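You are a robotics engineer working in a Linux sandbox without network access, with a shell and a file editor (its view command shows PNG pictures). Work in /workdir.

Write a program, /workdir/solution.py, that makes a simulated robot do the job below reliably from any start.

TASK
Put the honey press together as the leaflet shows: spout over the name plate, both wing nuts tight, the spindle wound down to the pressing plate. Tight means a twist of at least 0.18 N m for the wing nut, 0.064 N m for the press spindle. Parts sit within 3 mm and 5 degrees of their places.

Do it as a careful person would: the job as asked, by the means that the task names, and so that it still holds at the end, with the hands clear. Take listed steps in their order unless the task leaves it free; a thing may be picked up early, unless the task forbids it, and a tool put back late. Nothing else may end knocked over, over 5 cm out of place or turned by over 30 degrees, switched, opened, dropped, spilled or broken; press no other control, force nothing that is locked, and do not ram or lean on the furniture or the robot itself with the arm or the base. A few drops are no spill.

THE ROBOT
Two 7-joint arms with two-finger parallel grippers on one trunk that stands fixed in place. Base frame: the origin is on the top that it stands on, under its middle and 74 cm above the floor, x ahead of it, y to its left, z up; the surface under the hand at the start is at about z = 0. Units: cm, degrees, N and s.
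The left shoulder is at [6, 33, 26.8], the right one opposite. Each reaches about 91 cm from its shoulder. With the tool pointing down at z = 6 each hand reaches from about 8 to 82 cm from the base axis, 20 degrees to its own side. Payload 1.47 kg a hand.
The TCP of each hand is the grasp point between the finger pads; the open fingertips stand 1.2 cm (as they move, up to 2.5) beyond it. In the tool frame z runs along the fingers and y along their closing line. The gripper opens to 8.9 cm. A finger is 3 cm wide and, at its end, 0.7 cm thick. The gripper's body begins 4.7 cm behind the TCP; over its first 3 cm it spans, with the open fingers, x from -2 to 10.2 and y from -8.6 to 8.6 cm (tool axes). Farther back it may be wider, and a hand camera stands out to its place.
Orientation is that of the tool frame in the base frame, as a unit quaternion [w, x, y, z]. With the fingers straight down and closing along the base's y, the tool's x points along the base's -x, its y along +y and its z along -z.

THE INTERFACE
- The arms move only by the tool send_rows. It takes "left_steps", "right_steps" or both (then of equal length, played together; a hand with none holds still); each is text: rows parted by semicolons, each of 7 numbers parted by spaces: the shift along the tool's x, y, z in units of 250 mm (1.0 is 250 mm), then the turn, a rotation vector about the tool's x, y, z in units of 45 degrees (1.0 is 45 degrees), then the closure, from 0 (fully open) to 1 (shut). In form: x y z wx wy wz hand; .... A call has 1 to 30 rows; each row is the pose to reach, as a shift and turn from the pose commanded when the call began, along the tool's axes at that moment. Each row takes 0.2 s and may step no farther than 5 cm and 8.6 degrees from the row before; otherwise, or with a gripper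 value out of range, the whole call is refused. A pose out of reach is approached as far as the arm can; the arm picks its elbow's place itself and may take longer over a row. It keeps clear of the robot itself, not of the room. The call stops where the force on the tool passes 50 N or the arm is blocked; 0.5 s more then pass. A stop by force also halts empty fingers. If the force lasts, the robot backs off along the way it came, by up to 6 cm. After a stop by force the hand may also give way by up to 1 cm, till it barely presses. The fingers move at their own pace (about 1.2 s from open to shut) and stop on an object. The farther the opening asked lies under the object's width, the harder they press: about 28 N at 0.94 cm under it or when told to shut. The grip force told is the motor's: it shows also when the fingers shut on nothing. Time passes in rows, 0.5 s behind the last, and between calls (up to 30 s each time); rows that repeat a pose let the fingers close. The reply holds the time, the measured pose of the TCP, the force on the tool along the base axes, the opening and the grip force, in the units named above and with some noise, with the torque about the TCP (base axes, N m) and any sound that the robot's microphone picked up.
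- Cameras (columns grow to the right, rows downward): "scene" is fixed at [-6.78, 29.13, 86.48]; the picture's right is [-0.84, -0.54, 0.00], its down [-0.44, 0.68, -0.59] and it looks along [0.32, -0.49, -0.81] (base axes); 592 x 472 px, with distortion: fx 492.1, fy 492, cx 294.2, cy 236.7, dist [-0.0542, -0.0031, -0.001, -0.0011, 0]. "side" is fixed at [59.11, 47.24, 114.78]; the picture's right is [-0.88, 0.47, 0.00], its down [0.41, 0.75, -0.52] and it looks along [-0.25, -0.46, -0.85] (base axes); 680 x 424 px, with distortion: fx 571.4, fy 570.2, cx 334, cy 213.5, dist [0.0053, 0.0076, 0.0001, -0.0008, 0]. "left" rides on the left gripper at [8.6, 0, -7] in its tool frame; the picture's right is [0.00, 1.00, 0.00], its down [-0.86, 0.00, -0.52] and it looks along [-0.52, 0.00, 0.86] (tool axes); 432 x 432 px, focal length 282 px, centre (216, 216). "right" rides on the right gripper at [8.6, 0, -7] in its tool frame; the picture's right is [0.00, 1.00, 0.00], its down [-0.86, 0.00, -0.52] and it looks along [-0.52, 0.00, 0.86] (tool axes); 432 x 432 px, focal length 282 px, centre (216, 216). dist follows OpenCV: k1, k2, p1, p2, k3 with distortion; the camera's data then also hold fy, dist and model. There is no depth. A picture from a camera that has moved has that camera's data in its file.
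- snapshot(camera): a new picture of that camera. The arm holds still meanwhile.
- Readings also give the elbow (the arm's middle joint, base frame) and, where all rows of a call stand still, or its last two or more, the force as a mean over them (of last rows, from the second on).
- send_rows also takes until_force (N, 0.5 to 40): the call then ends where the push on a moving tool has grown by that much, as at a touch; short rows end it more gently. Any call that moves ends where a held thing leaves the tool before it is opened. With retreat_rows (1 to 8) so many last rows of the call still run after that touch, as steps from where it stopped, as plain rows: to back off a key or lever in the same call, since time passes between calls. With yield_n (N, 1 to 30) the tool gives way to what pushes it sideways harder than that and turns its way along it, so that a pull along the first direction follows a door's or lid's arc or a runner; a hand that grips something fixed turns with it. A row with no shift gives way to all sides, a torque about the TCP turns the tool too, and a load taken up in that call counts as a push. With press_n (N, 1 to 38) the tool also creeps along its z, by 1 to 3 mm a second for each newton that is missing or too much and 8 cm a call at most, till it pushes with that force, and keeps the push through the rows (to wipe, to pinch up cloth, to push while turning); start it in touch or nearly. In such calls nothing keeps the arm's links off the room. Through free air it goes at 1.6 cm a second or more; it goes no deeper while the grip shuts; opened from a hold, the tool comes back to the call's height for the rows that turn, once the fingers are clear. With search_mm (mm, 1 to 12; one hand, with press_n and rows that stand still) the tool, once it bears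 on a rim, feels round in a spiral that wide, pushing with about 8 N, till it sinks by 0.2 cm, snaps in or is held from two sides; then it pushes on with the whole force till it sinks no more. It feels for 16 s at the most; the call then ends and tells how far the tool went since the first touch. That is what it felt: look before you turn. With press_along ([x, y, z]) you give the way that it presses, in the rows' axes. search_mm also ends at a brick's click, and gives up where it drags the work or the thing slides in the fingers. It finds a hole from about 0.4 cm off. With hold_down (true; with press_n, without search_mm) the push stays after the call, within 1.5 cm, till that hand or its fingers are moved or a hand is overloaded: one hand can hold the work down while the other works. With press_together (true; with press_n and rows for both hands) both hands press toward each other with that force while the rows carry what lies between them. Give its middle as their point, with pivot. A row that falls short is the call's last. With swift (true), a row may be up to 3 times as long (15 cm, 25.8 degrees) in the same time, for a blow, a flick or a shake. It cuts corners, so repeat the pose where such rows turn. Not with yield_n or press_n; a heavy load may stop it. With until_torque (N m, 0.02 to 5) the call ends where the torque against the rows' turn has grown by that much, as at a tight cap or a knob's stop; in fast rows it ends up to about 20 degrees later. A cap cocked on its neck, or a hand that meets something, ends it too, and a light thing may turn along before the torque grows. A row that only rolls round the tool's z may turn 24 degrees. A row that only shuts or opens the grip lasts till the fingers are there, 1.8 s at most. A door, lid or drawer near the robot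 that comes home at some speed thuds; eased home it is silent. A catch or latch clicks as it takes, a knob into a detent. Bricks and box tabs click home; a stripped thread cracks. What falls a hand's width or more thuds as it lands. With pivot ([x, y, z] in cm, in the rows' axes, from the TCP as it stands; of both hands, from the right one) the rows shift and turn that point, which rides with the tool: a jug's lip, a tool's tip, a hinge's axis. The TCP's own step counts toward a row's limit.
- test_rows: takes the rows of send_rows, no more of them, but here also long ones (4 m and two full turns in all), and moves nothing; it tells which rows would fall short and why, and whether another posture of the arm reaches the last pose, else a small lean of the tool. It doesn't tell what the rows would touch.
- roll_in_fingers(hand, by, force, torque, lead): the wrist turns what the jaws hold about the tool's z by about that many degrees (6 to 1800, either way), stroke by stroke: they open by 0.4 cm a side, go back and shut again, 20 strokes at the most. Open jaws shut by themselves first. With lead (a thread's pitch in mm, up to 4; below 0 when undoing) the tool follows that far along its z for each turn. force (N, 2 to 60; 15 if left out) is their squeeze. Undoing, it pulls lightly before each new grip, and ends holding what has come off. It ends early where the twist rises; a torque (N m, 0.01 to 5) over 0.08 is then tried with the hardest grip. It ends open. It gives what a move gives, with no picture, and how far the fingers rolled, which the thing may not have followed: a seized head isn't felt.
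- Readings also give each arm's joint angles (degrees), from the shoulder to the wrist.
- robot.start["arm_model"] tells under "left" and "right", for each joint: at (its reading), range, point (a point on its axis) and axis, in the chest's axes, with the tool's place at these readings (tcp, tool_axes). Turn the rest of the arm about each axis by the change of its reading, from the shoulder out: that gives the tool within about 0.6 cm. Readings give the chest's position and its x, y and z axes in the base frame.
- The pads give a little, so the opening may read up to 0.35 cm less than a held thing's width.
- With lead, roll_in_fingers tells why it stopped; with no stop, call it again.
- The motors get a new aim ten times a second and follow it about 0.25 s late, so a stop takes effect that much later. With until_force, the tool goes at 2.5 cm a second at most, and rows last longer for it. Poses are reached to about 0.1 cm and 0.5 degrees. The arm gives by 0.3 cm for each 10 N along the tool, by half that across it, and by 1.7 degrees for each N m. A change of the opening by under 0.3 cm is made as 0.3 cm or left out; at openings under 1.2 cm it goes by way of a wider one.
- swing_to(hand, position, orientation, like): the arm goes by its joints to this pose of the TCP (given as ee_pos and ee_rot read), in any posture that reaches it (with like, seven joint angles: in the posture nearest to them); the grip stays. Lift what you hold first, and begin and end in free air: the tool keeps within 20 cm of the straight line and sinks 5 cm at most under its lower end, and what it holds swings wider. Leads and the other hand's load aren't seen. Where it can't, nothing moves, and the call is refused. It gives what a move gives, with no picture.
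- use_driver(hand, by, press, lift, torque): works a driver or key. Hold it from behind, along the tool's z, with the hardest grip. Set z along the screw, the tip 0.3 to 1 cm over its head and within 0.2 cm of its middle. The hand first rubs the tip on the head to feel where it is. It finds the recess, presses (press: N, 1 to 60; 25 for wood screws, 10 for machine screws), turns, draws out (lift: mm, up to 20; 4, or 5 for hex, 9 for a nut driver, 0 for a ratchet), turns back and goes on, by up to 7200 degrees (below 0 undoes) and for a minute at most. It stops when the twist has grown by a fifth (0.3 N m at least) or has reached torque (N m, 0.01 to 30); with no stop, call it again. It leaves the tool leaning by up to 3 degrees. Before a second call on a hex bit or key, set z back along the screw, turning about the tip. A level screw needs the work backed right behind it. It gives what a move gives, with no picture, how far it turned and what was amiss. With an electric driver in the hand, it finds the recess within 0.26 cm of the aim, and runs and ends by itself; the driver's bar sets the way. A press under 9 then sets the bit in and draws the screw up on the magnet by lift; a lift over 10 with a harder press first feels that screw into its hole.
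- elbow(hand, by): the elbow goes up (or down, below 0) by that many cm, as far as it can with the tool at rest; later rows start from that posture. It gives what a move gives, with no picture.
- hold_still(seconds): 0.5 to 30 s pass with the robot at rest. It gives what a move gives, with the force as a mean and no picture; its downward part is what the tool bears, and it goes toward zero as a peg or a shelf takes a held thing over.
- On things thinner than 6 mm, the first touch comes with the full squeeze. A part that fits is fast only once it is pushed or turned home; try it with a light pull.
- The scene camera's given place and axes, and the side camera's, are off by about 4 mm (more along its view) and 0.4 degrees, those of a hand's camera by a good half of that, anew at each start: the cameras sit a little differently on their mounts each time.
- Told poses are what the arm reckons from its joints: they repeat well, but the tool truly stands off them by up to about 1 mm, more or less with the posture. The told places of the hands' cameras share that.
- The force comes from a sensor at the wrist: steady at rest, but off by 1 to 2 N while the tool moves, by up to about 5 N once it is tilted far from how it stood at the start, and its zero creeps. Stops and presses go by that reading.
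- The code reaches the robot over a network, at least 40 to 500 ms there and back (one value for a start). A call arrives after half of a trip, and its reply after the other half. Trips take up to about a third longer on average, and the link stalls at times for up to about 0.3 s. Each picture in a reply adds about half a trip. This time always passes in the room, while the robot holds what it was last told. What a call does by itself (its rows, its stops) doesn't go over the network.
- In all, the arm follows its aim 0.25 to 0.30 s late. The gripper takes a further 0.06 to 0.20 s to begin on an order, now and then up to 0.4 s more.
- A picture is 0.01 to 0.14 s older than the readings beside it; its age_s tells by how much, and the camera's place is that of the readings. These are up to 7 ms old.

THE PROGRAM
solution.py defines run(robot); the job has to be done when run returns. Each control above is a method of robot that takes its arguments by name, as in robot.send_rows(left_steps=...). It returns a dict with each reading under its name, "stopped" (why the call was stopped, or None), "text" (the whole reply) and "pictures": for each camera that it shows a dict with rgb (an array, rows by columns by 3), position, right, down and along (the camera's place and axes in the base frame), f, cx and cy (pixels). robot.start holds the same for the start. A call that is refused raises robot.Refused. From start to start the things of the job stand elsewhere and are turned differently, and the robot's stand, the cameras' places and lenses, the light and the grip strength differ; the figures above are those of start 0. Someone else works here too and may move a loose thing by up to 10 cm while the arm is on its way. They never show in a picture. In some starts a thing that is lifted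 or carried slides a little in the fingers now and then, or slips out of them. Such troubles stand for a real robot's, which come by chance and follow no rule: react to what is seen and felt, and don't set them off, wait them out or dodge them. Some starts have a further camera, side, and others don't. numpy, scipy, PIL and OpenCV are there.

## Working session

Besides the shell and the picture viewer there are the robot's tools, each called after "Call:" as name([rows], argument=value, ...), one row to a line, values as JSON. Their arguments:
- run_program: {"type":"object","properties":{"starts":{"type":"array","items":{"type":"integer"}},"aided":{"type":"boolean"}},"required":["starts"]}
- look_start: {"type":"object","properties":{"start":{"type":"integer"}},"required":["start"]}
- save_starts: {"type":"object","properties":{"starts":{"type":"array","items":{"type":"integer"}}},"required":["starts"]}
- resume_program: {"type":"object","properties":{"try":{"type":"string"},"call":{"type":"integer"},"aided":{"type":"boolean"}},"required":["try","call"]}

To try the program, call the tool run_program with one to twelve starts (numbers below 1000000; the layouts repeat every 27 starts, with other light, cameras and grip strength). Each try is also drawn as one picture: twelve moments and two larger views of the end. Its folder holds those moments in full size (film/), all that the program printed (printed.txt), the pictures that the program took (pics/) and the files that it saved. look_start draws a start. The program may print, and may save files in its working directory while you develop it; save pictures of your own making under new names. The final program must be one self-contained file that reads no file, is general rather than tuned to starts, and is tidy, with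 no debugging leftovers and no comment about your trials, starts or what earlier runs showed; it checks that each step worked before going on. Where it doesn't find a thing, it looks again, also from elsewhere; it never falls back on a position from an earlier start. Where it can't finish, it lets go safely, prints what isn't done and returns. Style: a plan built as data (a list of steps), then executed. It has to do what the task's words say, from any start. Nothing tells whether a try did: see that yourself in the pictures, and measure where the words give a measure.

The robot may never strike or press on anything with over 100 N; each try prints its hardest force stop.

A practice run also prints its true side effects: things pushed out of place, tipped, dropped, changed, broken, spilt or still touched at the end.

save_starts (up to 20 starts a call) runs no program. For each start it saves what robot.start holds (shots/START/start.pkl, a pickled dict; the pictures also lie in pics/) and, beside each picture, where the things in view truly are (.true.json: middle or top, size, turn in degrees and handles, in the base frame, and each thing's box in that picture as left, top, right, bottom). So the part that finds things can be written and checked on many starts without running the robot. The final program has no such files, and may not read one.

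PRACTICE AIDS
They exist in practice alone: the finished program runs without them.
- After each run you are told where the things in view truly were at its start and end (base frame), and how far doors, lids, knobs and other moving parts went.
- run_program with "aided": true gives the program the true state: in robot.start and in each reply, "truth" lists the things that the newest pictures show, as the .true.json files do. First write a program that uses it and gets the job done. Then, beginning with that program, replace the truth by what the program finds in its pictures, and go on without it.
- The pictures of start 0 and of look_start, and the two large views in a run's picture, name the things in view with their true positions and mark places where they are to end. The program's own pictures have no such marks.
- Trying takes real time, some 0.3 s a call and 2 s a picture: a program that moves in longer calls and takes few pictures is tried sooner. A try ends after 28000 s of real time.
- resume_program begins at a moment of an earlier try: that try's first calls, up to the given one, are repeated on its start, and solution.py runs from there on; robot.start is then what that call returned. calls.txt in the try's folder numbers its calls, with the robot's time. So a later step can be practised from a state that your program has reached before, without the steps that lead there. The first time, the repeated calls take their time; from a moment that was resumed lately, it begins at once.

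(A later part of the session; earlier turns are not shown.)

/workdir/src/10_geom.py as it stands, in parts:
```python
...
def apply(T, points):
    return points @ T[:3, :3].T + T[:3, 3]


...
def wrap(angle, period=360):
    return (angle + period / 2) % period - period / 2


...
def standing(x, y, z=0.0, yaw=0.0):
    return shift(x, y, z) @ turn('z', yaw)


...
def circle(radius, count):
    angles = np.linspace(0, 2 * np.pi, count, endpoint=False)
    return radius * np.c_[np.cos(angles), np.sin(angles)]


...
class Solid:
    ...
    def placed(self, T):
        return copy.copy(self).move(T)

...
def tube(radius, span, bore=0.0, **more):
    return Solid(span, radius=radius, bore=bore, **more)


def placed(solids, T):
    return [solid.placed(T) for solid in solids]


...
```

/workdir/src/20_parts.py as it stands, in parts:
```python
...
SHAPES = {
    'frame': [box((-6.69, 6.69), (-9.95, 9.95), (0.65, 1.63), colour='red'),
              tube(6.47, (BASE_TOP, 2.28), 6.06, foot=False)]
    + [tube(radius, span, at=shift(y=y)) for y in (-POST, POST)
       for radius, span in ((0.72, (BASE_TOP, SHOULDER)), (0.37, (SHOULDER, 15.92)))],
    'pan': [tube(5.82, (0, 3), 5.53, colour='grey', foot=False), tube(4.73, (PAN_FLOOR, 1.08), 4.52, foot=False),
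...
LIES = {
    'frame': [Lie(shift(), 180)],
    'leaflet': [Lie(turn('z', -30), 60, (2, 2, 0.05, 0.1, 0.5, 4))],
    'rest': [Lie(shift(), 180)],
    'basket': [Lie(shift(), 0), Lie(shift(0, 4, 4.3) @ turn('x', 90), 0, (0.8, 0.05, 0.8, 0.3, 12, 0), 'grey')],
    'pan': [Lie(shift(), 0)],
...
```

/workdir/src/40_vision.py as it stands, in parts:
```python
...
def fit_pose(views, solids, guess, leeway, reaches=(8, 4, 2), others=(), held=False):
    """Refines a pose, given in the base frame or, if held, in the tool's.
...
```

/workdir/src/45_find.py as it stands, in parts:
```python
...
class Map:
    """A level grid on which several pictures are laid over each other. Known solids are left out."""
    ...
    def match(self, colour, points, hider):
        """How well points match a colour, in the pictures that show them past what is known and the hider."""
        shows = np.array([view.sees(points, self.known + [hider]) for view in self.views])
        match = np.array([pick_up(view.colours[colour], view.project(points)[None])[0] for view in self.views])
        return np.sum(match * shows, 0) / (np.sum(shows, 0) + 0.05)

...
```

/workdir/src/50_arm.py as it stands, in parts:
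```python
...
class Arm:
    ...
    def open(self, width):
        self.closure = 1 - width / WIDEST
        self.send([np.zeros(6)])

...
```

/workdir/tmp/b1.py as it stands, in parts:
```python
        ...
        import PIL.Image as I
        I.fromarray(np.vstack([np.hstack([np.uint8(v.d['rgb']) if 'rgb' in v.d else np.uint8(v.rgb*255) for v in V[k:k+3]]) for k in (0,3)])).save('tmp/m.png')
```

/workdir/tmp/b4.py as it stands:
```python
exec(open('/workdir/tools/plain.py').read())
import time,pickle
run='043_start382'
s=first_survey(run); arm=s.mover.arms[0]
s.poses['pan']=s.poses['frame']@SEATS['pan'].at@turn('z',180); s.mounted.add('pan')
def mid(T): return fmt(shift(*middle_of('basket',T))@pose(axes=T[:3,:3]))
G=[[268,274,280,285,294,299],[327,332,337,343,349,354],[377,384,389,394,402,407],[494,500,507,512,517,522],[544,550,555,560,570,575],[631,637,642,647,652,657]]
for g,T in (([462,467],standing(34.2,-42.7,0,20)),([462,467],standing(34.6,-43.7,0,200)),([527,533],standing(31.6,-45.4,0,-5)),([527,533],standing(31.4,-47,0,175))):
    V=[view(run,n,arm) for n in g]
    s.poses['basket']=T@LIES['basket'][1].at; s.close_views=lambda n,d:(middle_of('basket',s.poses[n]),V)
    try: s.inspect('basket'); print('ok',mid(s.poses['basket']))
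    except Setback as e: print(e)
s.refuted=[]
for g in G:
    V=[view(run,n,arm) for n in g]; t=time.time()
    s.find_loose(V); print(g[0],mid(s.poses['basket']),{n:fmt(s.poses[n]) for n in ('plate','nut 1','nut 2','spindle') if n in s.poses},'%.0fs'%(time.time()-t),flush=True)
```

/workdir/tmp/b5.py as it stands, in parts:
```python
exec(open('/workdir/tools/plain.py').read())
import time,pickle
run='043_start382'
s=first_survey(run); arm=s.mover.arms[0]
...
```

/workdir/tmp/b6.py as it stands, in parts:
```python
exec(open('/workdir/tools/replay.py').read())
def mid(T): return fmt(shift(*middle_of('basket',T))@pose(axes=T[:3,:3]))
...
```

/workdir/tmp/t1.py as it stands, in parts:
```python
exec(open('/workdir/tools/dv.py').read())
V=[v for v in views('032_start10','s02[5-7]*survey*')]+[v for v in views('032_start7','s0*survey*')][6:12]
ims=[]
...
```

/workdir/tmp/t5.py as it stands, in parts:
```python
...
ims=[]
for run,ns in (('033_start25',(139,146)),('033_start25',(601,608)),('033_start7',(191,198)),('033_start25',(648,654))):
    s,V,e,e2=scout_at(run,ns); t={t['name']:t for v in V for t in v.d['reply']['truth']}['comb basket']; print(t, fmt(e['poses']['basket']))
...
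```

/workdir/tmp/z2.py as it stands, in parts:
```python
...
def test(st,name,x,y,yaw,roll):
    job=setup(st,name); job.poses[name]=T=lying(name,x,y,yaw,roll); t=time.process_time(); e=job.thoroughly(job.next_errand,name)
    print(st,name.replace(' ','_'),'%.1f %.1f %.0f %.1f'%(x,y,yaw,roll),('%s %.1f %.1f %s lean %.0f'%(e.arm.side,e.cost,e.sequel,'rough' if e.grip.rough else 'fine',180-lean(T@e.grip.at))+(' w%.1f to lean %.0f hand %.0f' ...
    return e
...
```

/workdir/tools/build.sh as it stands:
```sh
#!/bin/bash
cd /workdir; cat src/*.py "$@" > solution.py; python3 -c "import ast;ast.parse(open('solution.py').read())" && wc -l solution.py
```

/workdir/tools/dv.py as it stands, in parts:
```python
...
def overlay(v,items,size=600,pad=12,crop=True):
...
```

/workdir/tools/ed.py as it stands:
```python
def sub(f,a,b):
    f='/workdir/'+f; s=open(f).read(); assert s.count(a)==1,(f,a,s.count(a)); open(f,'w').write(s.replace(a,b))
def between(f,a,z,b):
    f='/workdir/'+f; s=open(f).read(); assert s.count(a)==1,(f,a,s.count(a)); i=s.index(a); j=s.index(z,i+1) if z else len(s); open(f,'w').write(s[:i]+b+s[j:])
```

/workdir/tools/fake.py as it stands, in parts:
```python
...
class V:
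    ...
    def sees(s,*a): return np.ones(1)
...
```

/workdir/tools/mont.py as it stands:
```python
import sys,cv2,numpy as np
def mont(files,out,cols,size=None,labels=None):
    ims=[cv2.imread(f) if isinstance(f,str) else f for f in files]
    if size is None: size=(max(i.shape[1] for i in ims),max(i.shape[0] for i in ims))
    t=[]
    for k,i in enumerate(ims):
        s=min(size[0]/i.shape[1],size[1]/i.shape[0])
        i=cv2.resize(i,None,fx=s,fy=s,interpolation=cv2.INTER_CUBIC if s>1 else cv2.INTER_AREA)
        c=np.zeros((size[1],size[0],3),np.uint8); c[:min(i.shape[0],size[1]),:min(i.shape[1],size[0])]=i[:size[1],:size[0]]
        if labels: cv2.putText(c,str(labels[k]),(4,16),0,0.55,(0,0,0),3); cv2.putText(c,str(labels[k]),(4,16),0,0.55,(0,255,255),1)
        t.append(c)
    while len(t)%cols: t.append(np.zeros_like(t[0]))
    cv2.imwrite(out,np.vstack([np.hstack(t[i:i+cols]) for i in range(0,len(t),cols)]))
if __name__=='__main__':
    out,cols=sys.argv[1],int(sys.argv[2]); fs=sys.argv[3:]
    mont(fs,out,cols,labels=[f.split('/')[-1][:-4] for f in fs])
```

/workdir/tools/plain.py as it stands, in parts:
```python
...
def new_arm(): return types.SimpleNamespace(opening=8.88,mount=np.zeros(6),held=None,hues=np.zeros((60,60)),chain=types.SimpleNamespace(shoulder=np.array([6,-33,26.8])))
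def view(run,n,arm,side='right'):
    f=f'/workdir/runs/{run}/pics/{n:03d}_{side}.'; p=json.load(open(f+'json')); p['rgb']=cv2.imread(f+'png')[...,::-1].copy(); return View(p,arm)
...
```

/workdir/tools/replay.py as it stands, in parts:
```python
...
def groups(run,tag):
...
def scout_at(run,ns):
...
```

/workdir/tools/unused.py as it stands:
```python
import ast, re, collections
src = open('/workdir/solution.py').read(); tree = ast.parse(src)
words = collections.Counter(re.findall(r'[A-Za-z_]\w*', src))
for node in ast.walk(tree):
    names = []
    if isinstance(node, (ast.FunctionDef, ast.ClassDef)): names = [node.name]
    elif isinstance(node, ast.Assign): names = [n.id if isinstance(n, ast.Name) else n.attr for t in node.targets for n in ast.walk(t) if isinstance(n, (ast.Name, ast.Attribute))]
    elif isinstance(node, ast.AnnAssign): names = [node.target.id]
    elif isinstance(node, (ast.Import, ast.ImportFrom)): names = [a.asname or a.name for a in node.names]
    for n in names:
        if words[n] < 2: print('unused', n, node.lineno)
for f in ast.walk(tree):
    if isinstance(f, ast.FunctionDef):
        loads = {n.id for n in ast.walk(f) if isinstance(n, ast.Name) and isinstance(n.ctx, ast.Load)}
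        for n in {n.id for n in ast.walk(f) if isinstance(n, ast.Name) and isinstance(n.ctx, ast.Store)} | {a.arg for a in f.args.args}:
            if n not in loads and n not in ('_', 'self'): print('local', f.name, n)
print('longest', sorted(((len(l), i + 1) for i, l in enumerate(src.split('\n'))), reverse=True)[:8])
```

```bash
cd /workdir && export OMP_NUM_THREADS=1 && cat > tmp/b7.py <<'E'
exec(open('/workdir/tools/replay.py').read())
ims=[]
def report(tag,V,c,h):
    area=Map(V,(0,0),(1,1),1,[]); out=tag
    for hh in (h,h+180):
        T=standing(c[0],c[1],0,hh+90)@LIES['basket'][1].at
        f=fit_pose(V,SHAPES['basket'],T,LIES['basket'][1].leeway)
        P=f.pose; wall=SHAPES['basket'][0].placed(P)
        mouth=apply(P,np.c_[circle(2,8),np.full(8,7.8)]); comb=apply(P,np.c_[circle(2.5,8),np.full(8,5.4)]); h1=tube(4.3,(0,7.7),at=P)
        bottom=apply(P,np.c_[circle(2,8),np.full(8,-0.2)]); h2=tube(4.3,(0,8),at=P)
        m=lambda pts,hid:'y%.2f t%.2f o%.2f'%tuple(area.match(k,pts,hid).mean() for k in('yellow','table','other'))
        out+=' || h%4.0f sup %.2f n%3d mouth %s comb %s bot %s'%(wrap(hh),f.support,f.count,m(mouth,h1),m(comb,wall),m(bottom,h2))
    print(out,flush=True)
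for run,c,h,gs in (('033_start25',(13.3,-51),180,[108,194,265,139,553,693,747]),('032_start10',(24.7,-47.6),0,[100,135,252]),('033_start7',(23.1,13.8),90,[161,208,267,191,706,949]),('032_start7',(20.7,-13.9),0,[103,138,194])):
    for g in groups(run,'survey')+groups(run,'inspect'):
        if g[0] in gs:
            s,V,e,e2=scout_at(run,g); report('%s %4d %d'%(run[2:],g[0],len(g)),V,c,h)
            if len(g)==2 and g[0] in(139,693,191,949) or g[0] in (100,103):
                T=standing(c[0],c[1],0,h+90)@LIES['basket'][1].at
                ims+=[overlay(v,[([tube(4.3,(7.9,8))],T)],250,40) for v in V if v.sees(np.array([[*c,4.3]])).all()][:3]
exec(open('/workdir/tools/plain.py').read()); arm=new_arm()
for g,c,h in (([268,274,280,285,294,299],(34.2,-42.7),-70),([462,467],(34.2,-42.7),-70),([494,500,507,512,517,522],(31.6,-45.4),-95),([631,637,642,647,652,657],(31.6,-45.4),-95),([527,533],(31.6,-45.4),-95)):
    report('382       %4d %d'%(g[0],len(g)),[view('043_start382',n,arm) for n in g],c,h)
ims+=[ims[0]*0]*(-len(ims)%5); cv2.imwrite('tmp/m.png',np.vstack([np.hstack(ims[k:k+5]) for k in range(0,len(ims),5)]))
E
python3 tmp/b7.py
```

```text
3_start25  108 6 || h-180 sup 0.47 n267 mouth y0.00 t0.00 o0.00 comb y0.00 t0.00 o0.00 bot y0.00 t0.98 o0.00 || h   0 sup 0.46 n167 mouth y0.00 t0.98 o0.00 comb y0.00 t0.00 o0.00 bot y0.00 t0.00 o0.00
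3_start25  194 6 || h-180 sup 0.50 n254 mouth y0.00 t0.00 o0.00 comb y0.00 t0.00 o0.00 bot y0.00 t0.98 o0.00 || h   0 sup 0.47 n162 mouth y0.00 t0.98 o0.00 comb y0.00 t0.24 o0.00 bot y0.00 t0.00 o0.00
3_start25  265 6 || h-180 sup 0.51 n266 mouth y0.00 t0.00 o0.00 comb y0.00 t0.00 o0.00 bot y0.00 t0.98 o0.00 || h   0 sup 0.49 n165 mouth y0.00 t0.98 o0.00 comb y0.00 t0.00 o0.00 bot y0.00 t0.00 o0.00
3_start25  139 2 || h-180 sup 0.60 n132 mouth y0.00 t0.00 o0.00 comb y0.00 t0.00 o0.00 bot y0.00 t0.00 o0.00 || h   0 sup 0.58 n129 mouth y0.00 t0.00 o0.00 comb y0.00 t0.00 o0.00 bot y0.00 t0.00 o0.00
3_start25  553 2 || h-180 sup 0.49 n309 mouth y0.00 t0.00 o0.36 comb y0.00 t0.00 o0.00 bot y0.00 t0.95 o0.00 || h   0 sup 0.46 n218 mouth y0.00 t0.95 o0.00 comb y0.00 t0.00 o0.00 bot y0.00 t0.49 o0.10
3_start25  693 2 || h-180 sup 0.54 n210 mouth y0.29 t0.07 o0.88 comb y0.00 t0.00 o0.00 bot y0.00 t0.00 o0.00 || h   0 sup 0.52 n310 mouth y0.00 t0.00 o0.00 comb y0.00 t0.00 o0.00 bot y0.09 t0.18 o0.77
3_start25  747 2 || h-180 sup 0.57 n131 mouth y0.00 t0.00 o0.00 comb y0.00 t0.00 o0.00 bot y0.00 t0.00 o0.00 || h   0 sup 0.54 n129 mouth y0.00 t0.00 o0.00 comb y0.00 t0.00 o0.00 bot y0.00 t0.00 o0.00
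2_start10  100 6 || h   0 sup 0.58 n218 mouth y0.01 t0.00 o0.98 comb y0.00 t0.00 o0.00 bot y0.00 t0.00 o0.00 || h-180 sup 0.56 n349 mouth y0.00 t0.00 o0.00 comb y0.00 t0.00 o0.00 bot y0.03 t0.54 o0.44
2_start10  135 6 || h   0 sup 0.56 n215 mouth y0.33 t0.00 o0.98 comb y0.00 t0.00 o0.00 bot y0.00 t0.00 o0.00 || h-180 sup 0.56 n305 mouth y0.00 t0.00 o0.00 comb y0.00 t0.00 o0.00 bot y0.31 t0.51 o0.48
2_start10  252 6 || h   0 sup 0.58 n221 mouth y0.34 t0.00 o0.98 comb y0.00 t0.00 o0.00 bot y0.00 t0.00 o0.00 || h-180 sup 0.59 n354 mouth y0.00 t0.00 o0.00 comb y0.00 t0.00 o0.00 bot y0.38 t0.16 o0.82
3_start7  161 6 || h  90 sup 0.59 n300 mouth y0.00 t0.00 o0.95 comb y0.00 t0.00 o0.00 bot y0.55 t0.14 o0.84 || h -90 sup 0.58 n206 mouth y0.53 t0.00 o0.98 comb y0.35 t0.01 o0.47 bot y0.00 t0.43 o0.52
3_start7  208 6 || h  90 sup 0.56 n343 mouth y0.00 t0.92 o0.03 comb y0.00 t0.00 o0.00 bot y0.45 t0.34 o0.64 || h -90 sup 0.55 n287 mouth y0.47 t0.03 o0.95 comb y0.00 t0.00 o0.00 bot y0.00 t0.95 o0.00
3_start7  267 6 || h  90 sup 0.55 n357 mouth y0.00 t0.81 o0.14 comb y0.00 t0.00 o0.00 bot y0.55 t0.30 o0.67 || h -90 sup 0.54 n302 mouth y0.55 t0.00 o0.97 comb y0.00 t0.00 o0.00 bot y0.00 t0.95 o0.00
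3_start7  191 2 || h  90 sup 0.55 n135 mouth y0.00 t0.00 o0.00 comb y0.00 t0.00 o0.00 bot y0.00 t0.00 o0.00 || h -90 sup 0.58 n133 mouth y0.00 t0.00 o0.00 comb y0.00 t0.00 o0.00 bot y0.00 t0.00 o0.00
3_start7  706 2 || h  90 sup 0.53 n134 mouth y0.00 t0.00 o0.00 comb y0.00 t0.00 o0.00 bot y0.00 t0.00 o0.00 || h -90 sup 0.59 n134 mouth y0.00 t0.00 o0.00 comb y0.00 t0.00 o0.00 bot y0.00 t0.00 o0.00
3_start7  949 2 || h  90 sup 0.55 n134 mouth y0.00 t0.00 o0.00 comb y0.00 t0.00 o0.00 bot y0.00 t0.00 o0.00 || h -90 sup 0.60 n134 mouth y0.00 t0.00 o0.00 comb y0.00 t0.00 o0.00 bot y0.00 t0.00 o0.00
2_start7  103 6 || h   0 sup 0.57 n385 mouth y0.02 t0.03 o0.96 comb y0.00 t0.00 o0.00 bot y0.00 t0.35 o0.25 || h-180 sup 0.56 n593 mouth y0.00 t0.00 o0.24 comb y0.00 t0.00 o0.00 bot y0.02 t0.34 o0.65
2_start7  138 6 || h   0 sup 0.57 n400 mouth y0.40 t0.01 o0.98 comb y0.00 t0.00 o0.00 bot y0.00 t0.00 o0.00 || h-180 sup 0.57 n638 mouth y0.00 t0.00 o0.00 comb y0.00 t0.00 o0.00 bot y0.37 t0.15 o0.85
2_start7  194 6 || h   0 sup 0.55 n384 mouth y0.05 t0.02 o0.97 comb y0.00 t0.00 o0.00 bot y0.00 t0.20 o0.27 || h-180 sup 0.54 n583 mouth y0.00 t0.00 o0.00 comb y0.00 t0.00 o0.00 bot y0.06 t0.33 o0.66
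382        268 6 || h -70 sup 0.36 n394 mouth y0.00 t0.00 o0.00 comb y0.00 t0.00 o0.00 bot y0.00 t0.98 o0.00 || h 110 sup 0.36 n241 mouth y0.00 t0.91 o0.07 comb y0.00 t0.00 o0.00 bot y0.00 t0.00 o0.00
382        462 2 || h -70 sup 0.38 n425 mouth y0.00 t0.00 o0.00 comb y0.00 t0.00 o0.00 bot y0.00 t0.98 o0.00 || h 110 sup 0.36 n252 mouth y0.00 t0.87 o0.10 comb y0.00 t0.00 o0.00 bot y0.00 t0.00 o0.00
382        494 6 || h -95 sup 0.31 n447 mouth y0.00 t0.00 o0.00 comb y0.00 t0.00 o0.00 bot y0.00 t0.99 o0.00 || h  85 sup 0.31 n284 mouth y0.00 t0.98 o0.01 comb y0.00 t0.36 o0.00 bot y0.00 t0.00 o0.00
382        631 6 || h -95 sup 0.33 n424 mouth y0.00 t0.00 o0.00 comb y0.00 t0.00 o0.00 bot y0.00 t0.99 o0.00 || h  85 sup 0.33 n268 mouth y0.00 t0.98 o0.01 comb y0.00 t0.24 o0.00 bot y0.00 t0.00 o0.00
382        527 2 || h -95 sup 0.35 n513 mouth y0.00 t0.00 o0.00 comb y0.00 t0.00 o0.00 bot y0.00 t0.98 o0.00 || h  85 sup 0.29 n311 mouth y0.00 t0.98 o0.00 comb y0.00 t0.36 o0.00 bot y0.00 t0.00 o0.00
```

View /workdir/tmp/m.png

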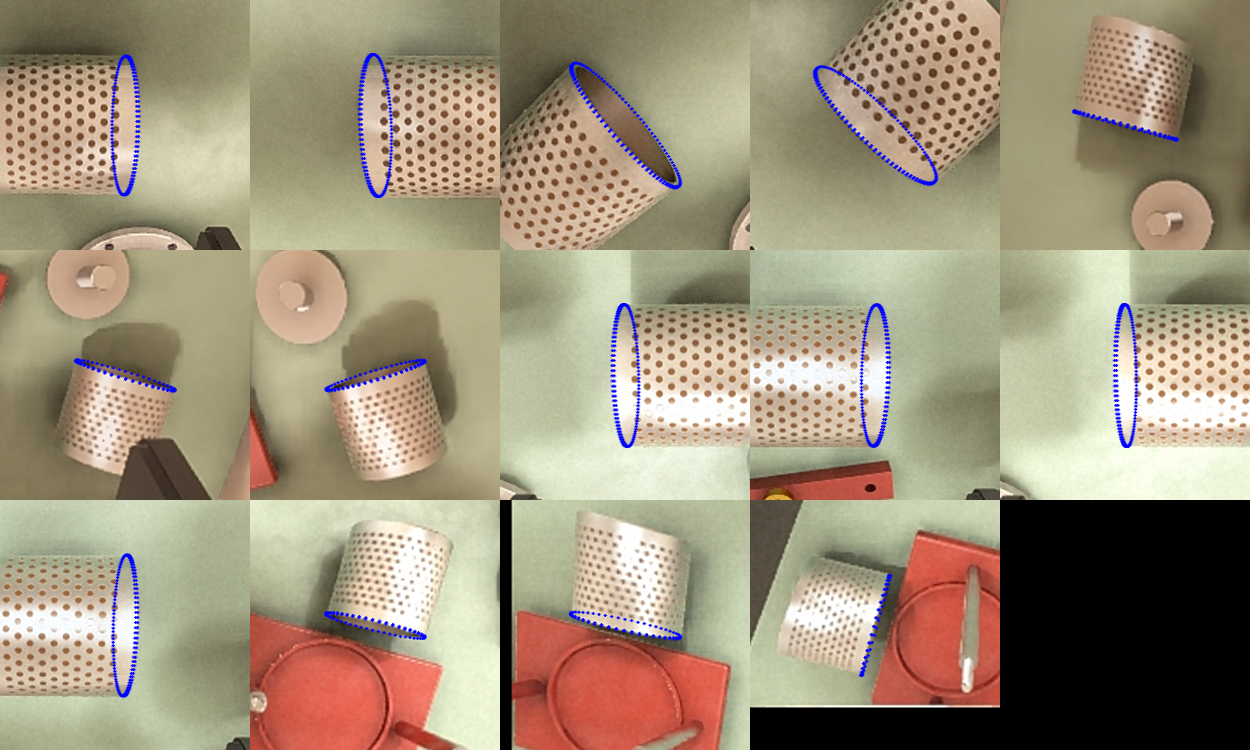

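```bash
cd /workdir && export OMP_NUM_THREADS=1 && python3 - <<'E'
exec(open('/workdir/tools/ed.py').read())
between('src/45_find.py','''    """The pose of a basket on its side, turned''','''    for angles, slides''','''    """The pose of a basket on its side, turned to where its edges fit and its comb shows. Its bottom mirrors the table."""
    def merit(fit):
        mouth, body = apply(fit.pose, np.c_[circle(2, 8), np.full(8, 7.8)]), tube(4.3, (0, 7.7), at=fit.pose)
        return fit.support + sum(weight * area.match(colour, mouth, body).mean()
                                 for colour, weight in (('yellow', 0.2), ('other', 0.03), ('table', -0.15)))

''')
E
(python3 tmp/b6.py 033_start25 032_start25 032_start10 > tmp/o1.txt 2>&1; python3 tmp/b6.py 033_start7 032_start7 > tmp/o2.txt 2>&1) & python3 tmp/b4.py | cut -c1-60; wait; cat tmp/o1.txt tmp/o2.txt
```

```text
ok [ 34.2 -42.7   4.4] h-69 l90
ok [ 34.2 -42.7   4.4] h-69 l90
ok [ 31.5 -45.5   4.4] h-95 l91
ok [ 30.9 -44.7   4.2] h-15 l90
268 [ 34.2 -42.7   4.3] h-70 l90 {'plate': '[ 41.2 -36.6   0
327 [ 35.  -45.    4.3] h111 l90 {'plate': '[ 41.2 -36.6   0
377 [ 34.8 -44.3   4.3] h110 l90 {'plate': '[ 41.2 -36.6   0
494 [ 31.1 -49.1   4.3] h85 l90 {'plate': '[ 41.1 -36.6   0.
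544 [ 31.3 -48.2   4.3] h86 l90 {'plate': '[ 41.2 -36.6   0.
631 [ 31.2 -49.2   4.3] h85 l90 {'plate': '[ 41.2 -36.6   0.
033_start25 survey 108 [ 13.3 -51.    4.3]  -> [ 13.3 -51.    4.2] h180 l90 9s
033_start25 survey 194 [ 13.3 -51.    4.3]  -> [ 13.3 -51.    4.3] h180 l90 9s
033_start25 survey 265 [ 13.3 -51.    4.3]  -> [ 13.3 -51.    4.3] h180 l90 10s
033_start25 survey 298 [ 13.3 -51.    4.3]  -> [ 13.3 -51.    4.2] h180 l90 12s
033_start25 survey 376 [ 13.3 -51.    4.3]  -> [ 13.4 -51.    4.3] h180 l90 9s
033_start25 inspect 139 [ 13.3 -51.    4.3] from [ 14.1 -51.9   4.3] h89 l90 -> [ 13.3 -51.3   3.9] h-1 l90 0s
033_start25 inspect 553 [ 13.3 -51.    4.3] from [ 14.1 -51.4   4.3] h88 l90 -> [ 13.3 -51.1   4.3] h180 l90 1s
033_start25 inspect 693 [ 13.3 -51.    4.3] from [ 12.1 -52.7   4.3] h91 l90 -> [ 13.3 -51.1   4.3] h180 l90 0s
033_start25 inspect 747 [ 13.3 -51.    4.3] from [ 14.6 -50.8   4.3] h-86 l90 -> [ 13.3 -51.1   4.3] h179 l90 1s
033_start25 inspect 807 [ 13.3 -51.    4.3] from [ 12.4 -51.8   4.3] h-81 l90 -> [ 13.3 -51.1   4.3] h180 l90 0s
032_start10 survey 100 [ 24.7 -47.6   4.3]  -> [ 24.7 -47.7   4.2] h1 l90 9s
032_start10 survey 135 [ 24.7 -47.6   4.3]  -> [ 24.7 -47.7   4.3] h1 l90 9s
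032_start10 survey 187 [ 24.7 -47.6   4.3]  -> [ 24.7 -47.7   4.3] h1 l90 9s
032_start10 survey 252 [ 24.7 -47.6   4.3]  -> [ 24.6 -47.7   4.3] h1 l90 10s
032_start10 survey 298 [ 24.7 -47.6   4.3]  -> [ 24.6 -47.7   4.3] h0 l91 10s
033_start7 survey 161 [23.1 13.8  4.3]  -> [23.2 13.9  4.4] h-90 l90 9s
033_start7 survey 208 [23.1 13.8  4.3]  -> [23.1 13.9  4.3] h-90 l90 10s
033_start7 survey 267 [23.1 13.8  4.3]  -> [23.2 13.9  4.3] h-90 l90 9s
033_start7 survey 348 [23.1 13.8  4.3]  -> [23.2 13.8  4.3] h-90 l90 9s
033_start7 survey 510 [23.1 13.8  4.3]  -> [23.2 13.9  4.3] h-90 l90 9s
033_start7 inspect 191 [23.1 13.8  4.3] from [22.8 13.5  4.3] h6 l90 -> [23.1 13.8  4.4] h-90 l90 0s
033_start7 inspect 706 [23.1 13.8  4.3] from [22.9 14.2  4.3] h0 l89 -> [23.1 13.7  4.4] h90 l91 0s
033_start7 inspect 949 [23.1 13.8  4.3] from [22.9 14.1  4.3] h-0 l90 -> [23.1 13.9  4.4] h-90 l90 0s
032_start7 survey 103 [ 20.7 -13.9   4.3]  -> [ 20.7 -13.8   4.2] h0 l91 9s
032_start7 survey 138 [ 20.7 -13.9   4.3]  -> [ 20.7 -13.8   4.3] h0 l90 9s
032_start7 survey 194 [ 20.7 -13.9   4.3]  -> [ 20.7 -13.8   4.2] h1 l90 10s
032_start7 survey 261 [ 20.7 -13.9   4.3]  -> [ 20.7 -13.8   4.2] h1 l90 9s
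032_start7 survey 333 [ 20.7 -13.9   4.3]  -> [ 20.7 -13.8   4.3] h1 l90 10s
```

```bash
cd /workdir && export OMP_NUM_THREADS=1 && python3 - <<'E'
exec(open('/workdir/tools/ed.py').read())
between('src/45_find.py','''    """The pose of a basket on its side, turned''','''    for angles, slides''','''    """The pose of a basket on its side, turned to where its edges fit and its comb shows.

    Its bottom mirrors the table, and it cannot stand far out over the table's edge at the wall.
    """
    def merit(fit):
        mouth, body = apply(fit.pose, np.c_[circle(2, 8), np.full(8, 7.8)]), tube(4.3, (0, 7.7), at=fit.pose)
        yellow, green = (area.match(colour, mouth, body).mean() for colour in ('yellow', 'table'))
        return fit.support + 0.2 * yellow - 0.15 * green - 0.1 * max(0, area.low[1] - 2.5 - body.bounds[0, 1])

''')
E
(python3 tmp/b6.py 033_start25 032_start10 > tmp/o1.txt 2>&1) & python3 tmp/b4.py | cut -c1-60; wait; cat tmp/o1.txt
```

```text
ok [ 34.2 -42.7   4.4] h-69 l90
ok [ 34.2 -42.7   4.4] h-69 l90
ok [ 31.5 -45.5   4.4] h-95 l91
ok [ 31.5 -45.5   4.4] h-95 l91
268 [ 34.2 -42.7   4.3] h-70 l90 {'plate': '[ 41.2 -36.6   0
327 [ 34.2 -42.8   4.4] h-70 l90 {'plate': '[ 41.2 -36.6   0
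377 [ 34.2 -42.7   4.3] h-69 l90 {'plate': '[ 41.2 -36.6   0
494 [ 31.5 -45.6   4.4] h-95 l90 {'plate': '[ 41.1 -36.6   0
544 [ 31.5 -45.6   4.4] h-95 l90 {'plate': '[ 41.2 -36.6   0
631 [ 31.5 -45.6   4.4] h-95 l90 {'plate': '[ 41.2 -36.6   0
033_start25 survey 108 [ 13.3 -51.    4.3]  -> [ 13.3 -51.    4.2] h180 l90 10s
033_start25 survey 194 [ 13.3 -51.    4.3]  -> [ 13.3 -51.    4.3] h180 l90 10s
033_start25 survey 265 [ 13.3 -51.    4.3]  -> [ 13.3 -51.    4.3] h180 l90 11s
033_start25 survey 298 [ 13.3 -51.    4.3]  -> [ 13.3 -51.    4.2] h180 l90 13s
033_start25 survey 376 [ 13.3 -51.    4.3]  -> [ 13.4 -51.    4.3] h180 l90 10s
033_start25 inspect 139 [ 13.3 -51.    4.3] from [ 14.1 -51.9   4.3] h89 l90 -> [ 13.3 -51.3   3.9] h-1 l90 0s
033_start25 inspect 553 [ 13.3 -51.    4.3] from [ 14.1 -51.4   4.3] h88 l90 -> [ 13.3 -51.1   4.3] h180 l90 1s
033_start25 inspect 693 [ 13.3 -51.    4.3] from [ 12.1 -52.7   4.3] h91 l90 -> [ 13.4 -51.    4.1] h-0 l90 0s
033_start25 inspect 747 [ 13.3 -51.    4.3] from [ 14.6 -50.8   4.3] h-86 l90 -> [ 13.3 -51.1   4.3] h179 l90 1s
033_start25 inspect 807 [ 13.3 -51.    4.3] from [ 12.4 -51.8   4.3] h-81 l90 -> [ 13.3 -51.1   4.3] h180 l90 0s
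032_start10 survey 100 [ 24.7 -47.6   4.3]  -> [ 24.7 -47.7   4.2] h1 l90 10s
032_start10 survey 135 [ 24.7 -47.6   4.3]  -> [ 24.7 -47.7   4.3] h1 l90 10s
032_start10 survey 187 [ 24.7 -47.6   4.3]  -> [ 24.7 -47.7   4.3] h1 l90 11s
032_start10 survey 252 [ 24.7 -47.6   4.3]  -> [ 24.6 -47.7   4.3] h1 l90 10s
032_start10 survey 298 [ 24.7 -47.6   4.3]  -> [ 24.6 -47.7   4.3] h0 l91 9s
```

```bash
cd /workdir && export OMP_NUM_THREADS=1 && cat > tmp/z5.py <<'E'
import sys; __name__='x'
exec(open('/workdir/tmp/z2.py').read())
for c in ((4,'basket',34.2,-42.7,20,0),(4,'basket',31.6,-45.5,-5,0),(4,'basket',31.6,-45.5,175,0),(4,'basket',28,-45.6,90,0),(4,'basket',28,-45.6,-90,0),(4,'basket',28,-44.3,45,0)):
    e=test(*c)
    if e: print('   grip at',e.grip.at[:3,3].round(1),'to',e.stages[-1][:3,3].round(1))
E
python3 tmp/z5.py
```

```text
4 basket 34.2 -42.7 20 0.0 right 11.4 13.1 fine lean 50 w8.6 to lean 90 hand 50 8s
   grip at [0.  1.  1.4] to [ 27.1 -27.6   4.3]
4 basket 31.6 -45.5 -5 0.0 right 10.1 12.6 fine lean 50 w8.6 to lean 90 hand 50 5s
   grip at [0.  1.  1.4] to [ 28.6 -35.1   4.3]
4 basket 31.6 -45.5 175 0.0 right 8.0 5.0 fine lean 50 w8.6 to lean 20 hand 20 6s
   grip at [0.  1.  6.6] to [ 29.1 -31.5   1.5]
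4 basket 28.0 -45.6 90 0.0 none 99 99 - 12s
4 basket 28.0 -45.6 -90 0.0 right 14.4 21.1 rough lean 50 w8.0 to lean 90 hand 50 16s
   grip at [-4.7  0.6  3.8] to [ 23.7 -33.5   4.3]
4 basket 28.0 -44.3 45 0.0 right 19.6 13.4 rough lean 45 w0.2 to lean 90 hand 45 15s
   grip at [ 3.8  4.3 -1.5] to [ 25.7 -30.    4.3]
```

```bash
cd /workdir && cmp solution.py bak/final5.py && echo same && ls bak && diff -rq src bak/src_final5; cat tmp/c6.py
```

```text
same
final1.py
final2.py
final3.py
final4.py
final5.py
src1
src2
src3
src4
src5
src6
src7
src8
src_final4
src_final5
Files src/45_find.py and bak/src_final5/45_find.py differ
Files src/60_hands.py and bak/src_final5/60_hands.py differ
Files src/70_scout.py and bak/src_final5/70_scout.py differ
import sys; K=int(sys.argv[1]); casts=sys.argv[2]; step=int(sys.argv[3]); __name__='x'
exec(open('/workdir/tmp/c5.py').read())
NAMES = {'drip pan': 'pan', 'comb basket': 'basket', 'pressing plate': 'plate', 'cross bar': 'bar', 'wing nut': 'nut', 'press spindle': 'spindle', 'spindle rest': 'rest', 'honey press frame': 'frame', 'honey press leaflet': 'leaflet'}
def truth(st):
    th={}
    for f in glob.glob(f'/workdir/shots/{st%27}/pics/*.true.json'):
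        for t in json.load(open(f))['things']:
            if t['name'] in NAMES: th[NAMES[t['name']],tuple(t['centre'])]=t
    return list(th)
for st,r in list(seen.items())[::-1][K::step]:
    if r[:3]=='033' and 0: continue
    for c in casts:
        if st in(273,217) and c!='n': continue
        g=CAST[c]; view=lambda run,n,arm:cview(run,n,arm,g)
        try: s=first_survey(r)
        except Setback as e: print(r,c,'SETBACK',e,flush=True); continue
        bad=[]
        for k,p in truth(st):
            if k in('leaflet','frame','rest'): d=min([math.dist(T[:2,3],p[:2]) for n,T in s.poses.items() if n==k]+[99])
            else: d=min([math.dist(middle_of(k,T)[:2],p[:2]) for n,T in s.poses.items() if kind_of(n)==k]+[99])
            if d>(3.2 if k=='spindle' else 1.6): bad.append((k,round(d,1)))
        print(r,c,bad or 'ok',flush=True)
```

```bash
cd /workdir && diff -r bak/src_final5 src; (timeout 500 python3 tmp/c6.py 0 n 4 > tmp/c6_0.txt 2>&1 &) ; timeout 500 python3 tmp/c6.py 1 n 4 > tmp/c6_1.txt 2>&1; sleep 5; cat tmp/c6_0.txt tmp/c6_1.txt
```

```text
diff -r bak/src_final5/45_find.py src/45_find.py
98c98,101
<     """The pose of a basket on its side, turned to where its edges fit and its comb shows."""
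---
>     """The pose of a basket on its side, turned to where its edges fit and its comb shows.
> 
>     Its bottom mirrors the table, and it cannot stand far out over the table's edge at the wall.
>     """
100,101c103,105
<         mouth = apply(fit.pose, np.c_[circle(2, 8), np.full(8, 7.8)])
<         return fit.support + 0.2 * area.match('yellow', mouth, tube(4.3, (0, 7.7), at=fit.pose)).mean()
---
>         mouth, body = apply(fit.pose, np.c_[circle(2, 8), np.full(8, 7.8)]), tube(4.3, (0, 7.7), at=fit.pose)
>         yellow, green = (area.match(colour, mouth, body).mean() for colour in ('yellow', 'table'))
>         return fit.support + 0.2 * yellow - 0.15 * green - 0.1 * max(0, area.low[1] - 2.5 - body.bounds[0, 1])
103,105c107,111
<     guesses = [T @ shift(z=4) @ turn('y', angle) @ shift(z=-4) for angle in range(0, 360, 30)]
<     return max((fit_pose(area.views, SHAPES['basket'], guess, LIES['basket'][1].leeway, others=area.known) for guess in guesses),
<                key=merit).pose
---
>     for angles, slides in ((range(0, 360, 30), (0,)), ((0, 180), (0, -1.6, 1.6))):
>         guesses = [T @ shift(z=4 + slide) @ turn('y', angle) @ shift(z=-4) for angle in angles for slide in slides]
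>         T = max((fit_pose(area.views, SHAPES['basket'], guess, LIES['basket'][1].leeway, others=area.known) for guess in guesses),
>                 key=merit).pose
>     return T
113,118c119,123
<             fit = fit_pose(area.views, SHAPES[kind], guess, lie.leeway, others=area.known)
<             turned = {'pan': turned_to_spout, 'basket': lie.colour and turned_to_mouth}.get(kind)
<             if turned:
<                 fit = fit_pose(area.views, SHAPES[kind], turned(area, fit.pose), lie.leeway, others=area.known)
<             fit.score = score
<             fits.append(fit)
---
>             if kind == 'pan':
>                 guess = turned_to_spout(area, fit_pose(area.views, SHAPES[kind], guess, lie.leeway, others=area.known).pose)
>             elif kind == 'basket' and lean(guess) > 45:
>                 guess = turned_to_mouth(area, guess)
>             fits.append(replace(fit_pose(area.views, SHAPES[kind], guess, lie.leeway, others=area.known), score=score))
diff -r bak/src_final5/60_hands.py src/60_hands.py
69,70c69,70
<         return [Grip(back @ pinch(apply(T, np.array([0, 0, 6.5])), along + side, tilt, 1.0, 8.6), 8.6, WIDEST, abs(tilt - 40) / 20)
<                 for side in (90, -90) for tilt in (50, 35, 20, 0, -15, -30)]
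---
>         return [Grip(back @ pinch(apply(T, np.array([0, 0, z])), along + side, tilt, 1.0, 8.6), 8.6, WIDEST, cost + abs(tilt - 40) / 20)
>                 for z, cost in ((6.5, 0), (4, 2), (1.5, 2)) for side in (90, -90) for tilt in (50, 35, 20, 0, -15, -30)]
diff -r bak/src_final5/70_scout.py src/70_scout.py
87c87,90
<         """Takes the likeliest place for a thing; less likely are those that show little or where a close look has failed."""
---
>         """Takes the likeliest place for a thing, from among more places if none of the first few is convincing.
> 
>         Less likely are those that show little, and those where a close look has failed.
>         """
91,92c94,96
<         def doubt(fit):
<             return sum(other == kind and apart(T, fit.pose)[0] < 3 for other, T in self.refuted)
---
>         def trust(fit):
>             doubts = sum(other == kind and apart(T, fit.pose)[0] < 3 for other, T in self.refuted)
>             return fit.support * min(1, fit.count / (2 * FEW)) * 0.3 ** doubts
95,98c99,106
<         fits = [fit for fit in identify(area, kind, 4)
<                 if merit(fit) > 0.06 and not (kind in NEAR and self.overlaps(name, fit.pose, area.known))]
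<         if fits:
<             self.poses[name] = max(fits, key=lambda fit: merit(fit) * min(fit.count, 2 * FEW) * 0.3 ** doubt(fit)).pose
---
>         for count in (4, 10):
>             fits = [fit for fit in identify(area, kind, count)
>                     if merit(fit) > 0.06 and not (kind in NEAR and self.overlaps(name, fit.pose, area.known))]
>             if fits:
>                 best = max(fits, key=lambda fit: merit(fit) * trust(fit))
>                 self.poses[name] = best.pose
>                 if trust(best) > GOOD:
>                     return
177,178c185,187
<             return [fit_pose(views, SHAPES[kind], fit.pose @ turn('z', angle), (0.25, 0.25, 0.2, 1.5, 1.5, 10), (12, 5, 2), area.known)
<                     for angle in range(20, {'pan': 360, 'nut': 180, 'spindle': 60}.get(kind, 0), 20)]
---
>             guesses = [turned_to_mouth(area, fit.pose)] if kind == 'basket' and abs(fit.pose[2, 1]) > 0.9 else \
>                 [fit.pose @ turn('z', angle) for angle in range(20, {'pan': 360, 'nut': 180, 'spindle': 60}.get(kind, 0), 20)]
>             return [fit_pose(views, SHAPES[kind], guess, (0.25, 0.25, 0.2, 1.5, 1.5, 10), (12, 5, 2), area.known) for guess in guesses]
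043_start389 n ok
043_start385 n ok
043_start381 n ok
042_start365 n ok
041_start358 n ok
042_start354 n ok
039_start349 n ok
039_start341 n ok
039_start335 n ok
036_start309 n ok
036_start293 n ok
036_start278 n ok
034_start282 n ok
034_start276 n ok
034_start270 n ok
026_start233 n ok
026_start227 n ok
033_start216 n ok
025_start122 n ok
025_start115 n ok
025_start111 n ok
024_start56 n ok
024_start24 n ok
024_start20 n ok
021_start4 n ok
032_start17 n ok
033_start10 n ok
033_start2 n ok
043_start388 n ok
043_start384 n ok
043_start380 n ok
042_start362 n ok
041_start357 n ok
042_start353 n ok
039_start348 n ok
039_start340 n ok
039_start326 n ok
036_start307 n ok
036_start292 n ok
034_start291 n ok
036_start280 n ok
034_start275 n ok
026_start241 n ok
026_start232 n ok
026_start224 n ok
025_start130 n ok
025_start121 n ok
025_start114 n ok
024_start70 n ok
024_start54 n ok
024_start23 n ok
021_start9 n ok
021_start3 n ok
021_start15 n ok
020_start38 n ok
020_start0 n ok
020_start11 n ok
```

```bash
cd /workdir && cat tmp/c6_0.txt | grep -v ' ok$'; pkill -f tmp/c6.py; tools/build.sh && python3 tools/unused.py; python3 -m pyflakes solution.py 2>/dev/null | head; python3 -c "import ast;ast.parse(open('solution.py').read());print('parsed')"; wc -l solution.py; cp solution.py bak/final6.py; rm -rf bak/src_final6; cp -r src bak/src_final6; grep -n "replace" solution.py | head -5; grep -n "^GOOD\|GOOD *=" solution.py; grep -n "def lean" solution.py
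```

```text
2209 solution.py
local search score
longest [(137, 273), (136, 1797), (136, 1109), (136, 1098), (135, 1655), (135, 1550), (133, 1764), (133, 1484)]
parsed
2209 solution.py
12:from dataclasses import dataclass, replace
883:            fits.append(replace(fit_pose(area.views, SHAPES[kind], guess, lie.leeway, others=area.known), score=score))
1729:        grips = [replace(grip, cost=grip.cost + 3 * misses(grip)) for grip in grips if misses(grip) < 2]
1864:                found.append(replace(errand, sequel=max(self.cost_from(name, rest) for rest in resting(kind, tried))))
1904:            routes = [replace(route, straight=False) for route in routes]
1374:GOOD = 0.42         # with this much, no other fit is looked for
73:def lean(T):
1552:        def leaning():
```

```bash
cd /workdir && cat tools/dry.sh; timeout 170 tools/dry.sh 4 12 2>&1 | tail -12; cmp solution.py bak/final6.py && echo same
```

```text
#!/bin/bash
cd /workdir; export OMP_NUM_THREADS=1
L=("$@"); [ ${#L[@]} -eq 0 ] && L=($(seq 0 26))
A=(); B=(); for i in "${!L[@]}"; do if ((i%2)); then B+=(${L[$i]}); else A+=(${L[$i]}); fi; done
(QUIET=1 timeout 1500 python3 tools/fake.py "${A[@]}" > tmp/d1.txt 2>&1 & QUIET=1 timeout 1500 python3 tools/fake.py "${B[@]}" > tmp/d2.txt 2>&1; wait); sort -n tmp/d1.txt tmp/d2.txt | cut -c1-230
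4 49s calls 439 swings 52 gap 0.7( the barr374) c6+4 n1R10 >30/2cm/up2 | c2+0 pnR0 c5+0 btR0 c1+0 peR0 c3+0 brR0 c5+0 n1R15 c5+5 n2R10 >30/5cm/up2 c3+0 n2R0 c10+6 seR0 >75/23cm/up2 c5+0 seR0
12 84s calls 469 swings 68 gap 0.8(wing nutr248) c16+12 n2R29(w3.9) >89/40cm/up2 | c4+0 pnR14 c7+0 btR14 c2+0 peR0 c4+0 brR0 c16+15 n1R0 >89/9cm/up2 c10+5 n1R11 >30/8cm/up2 c4+0 n1R14 c6+5 n2R10 >30/2cm/up2 c2+0 n2R0 c4+0 seR0
same
```

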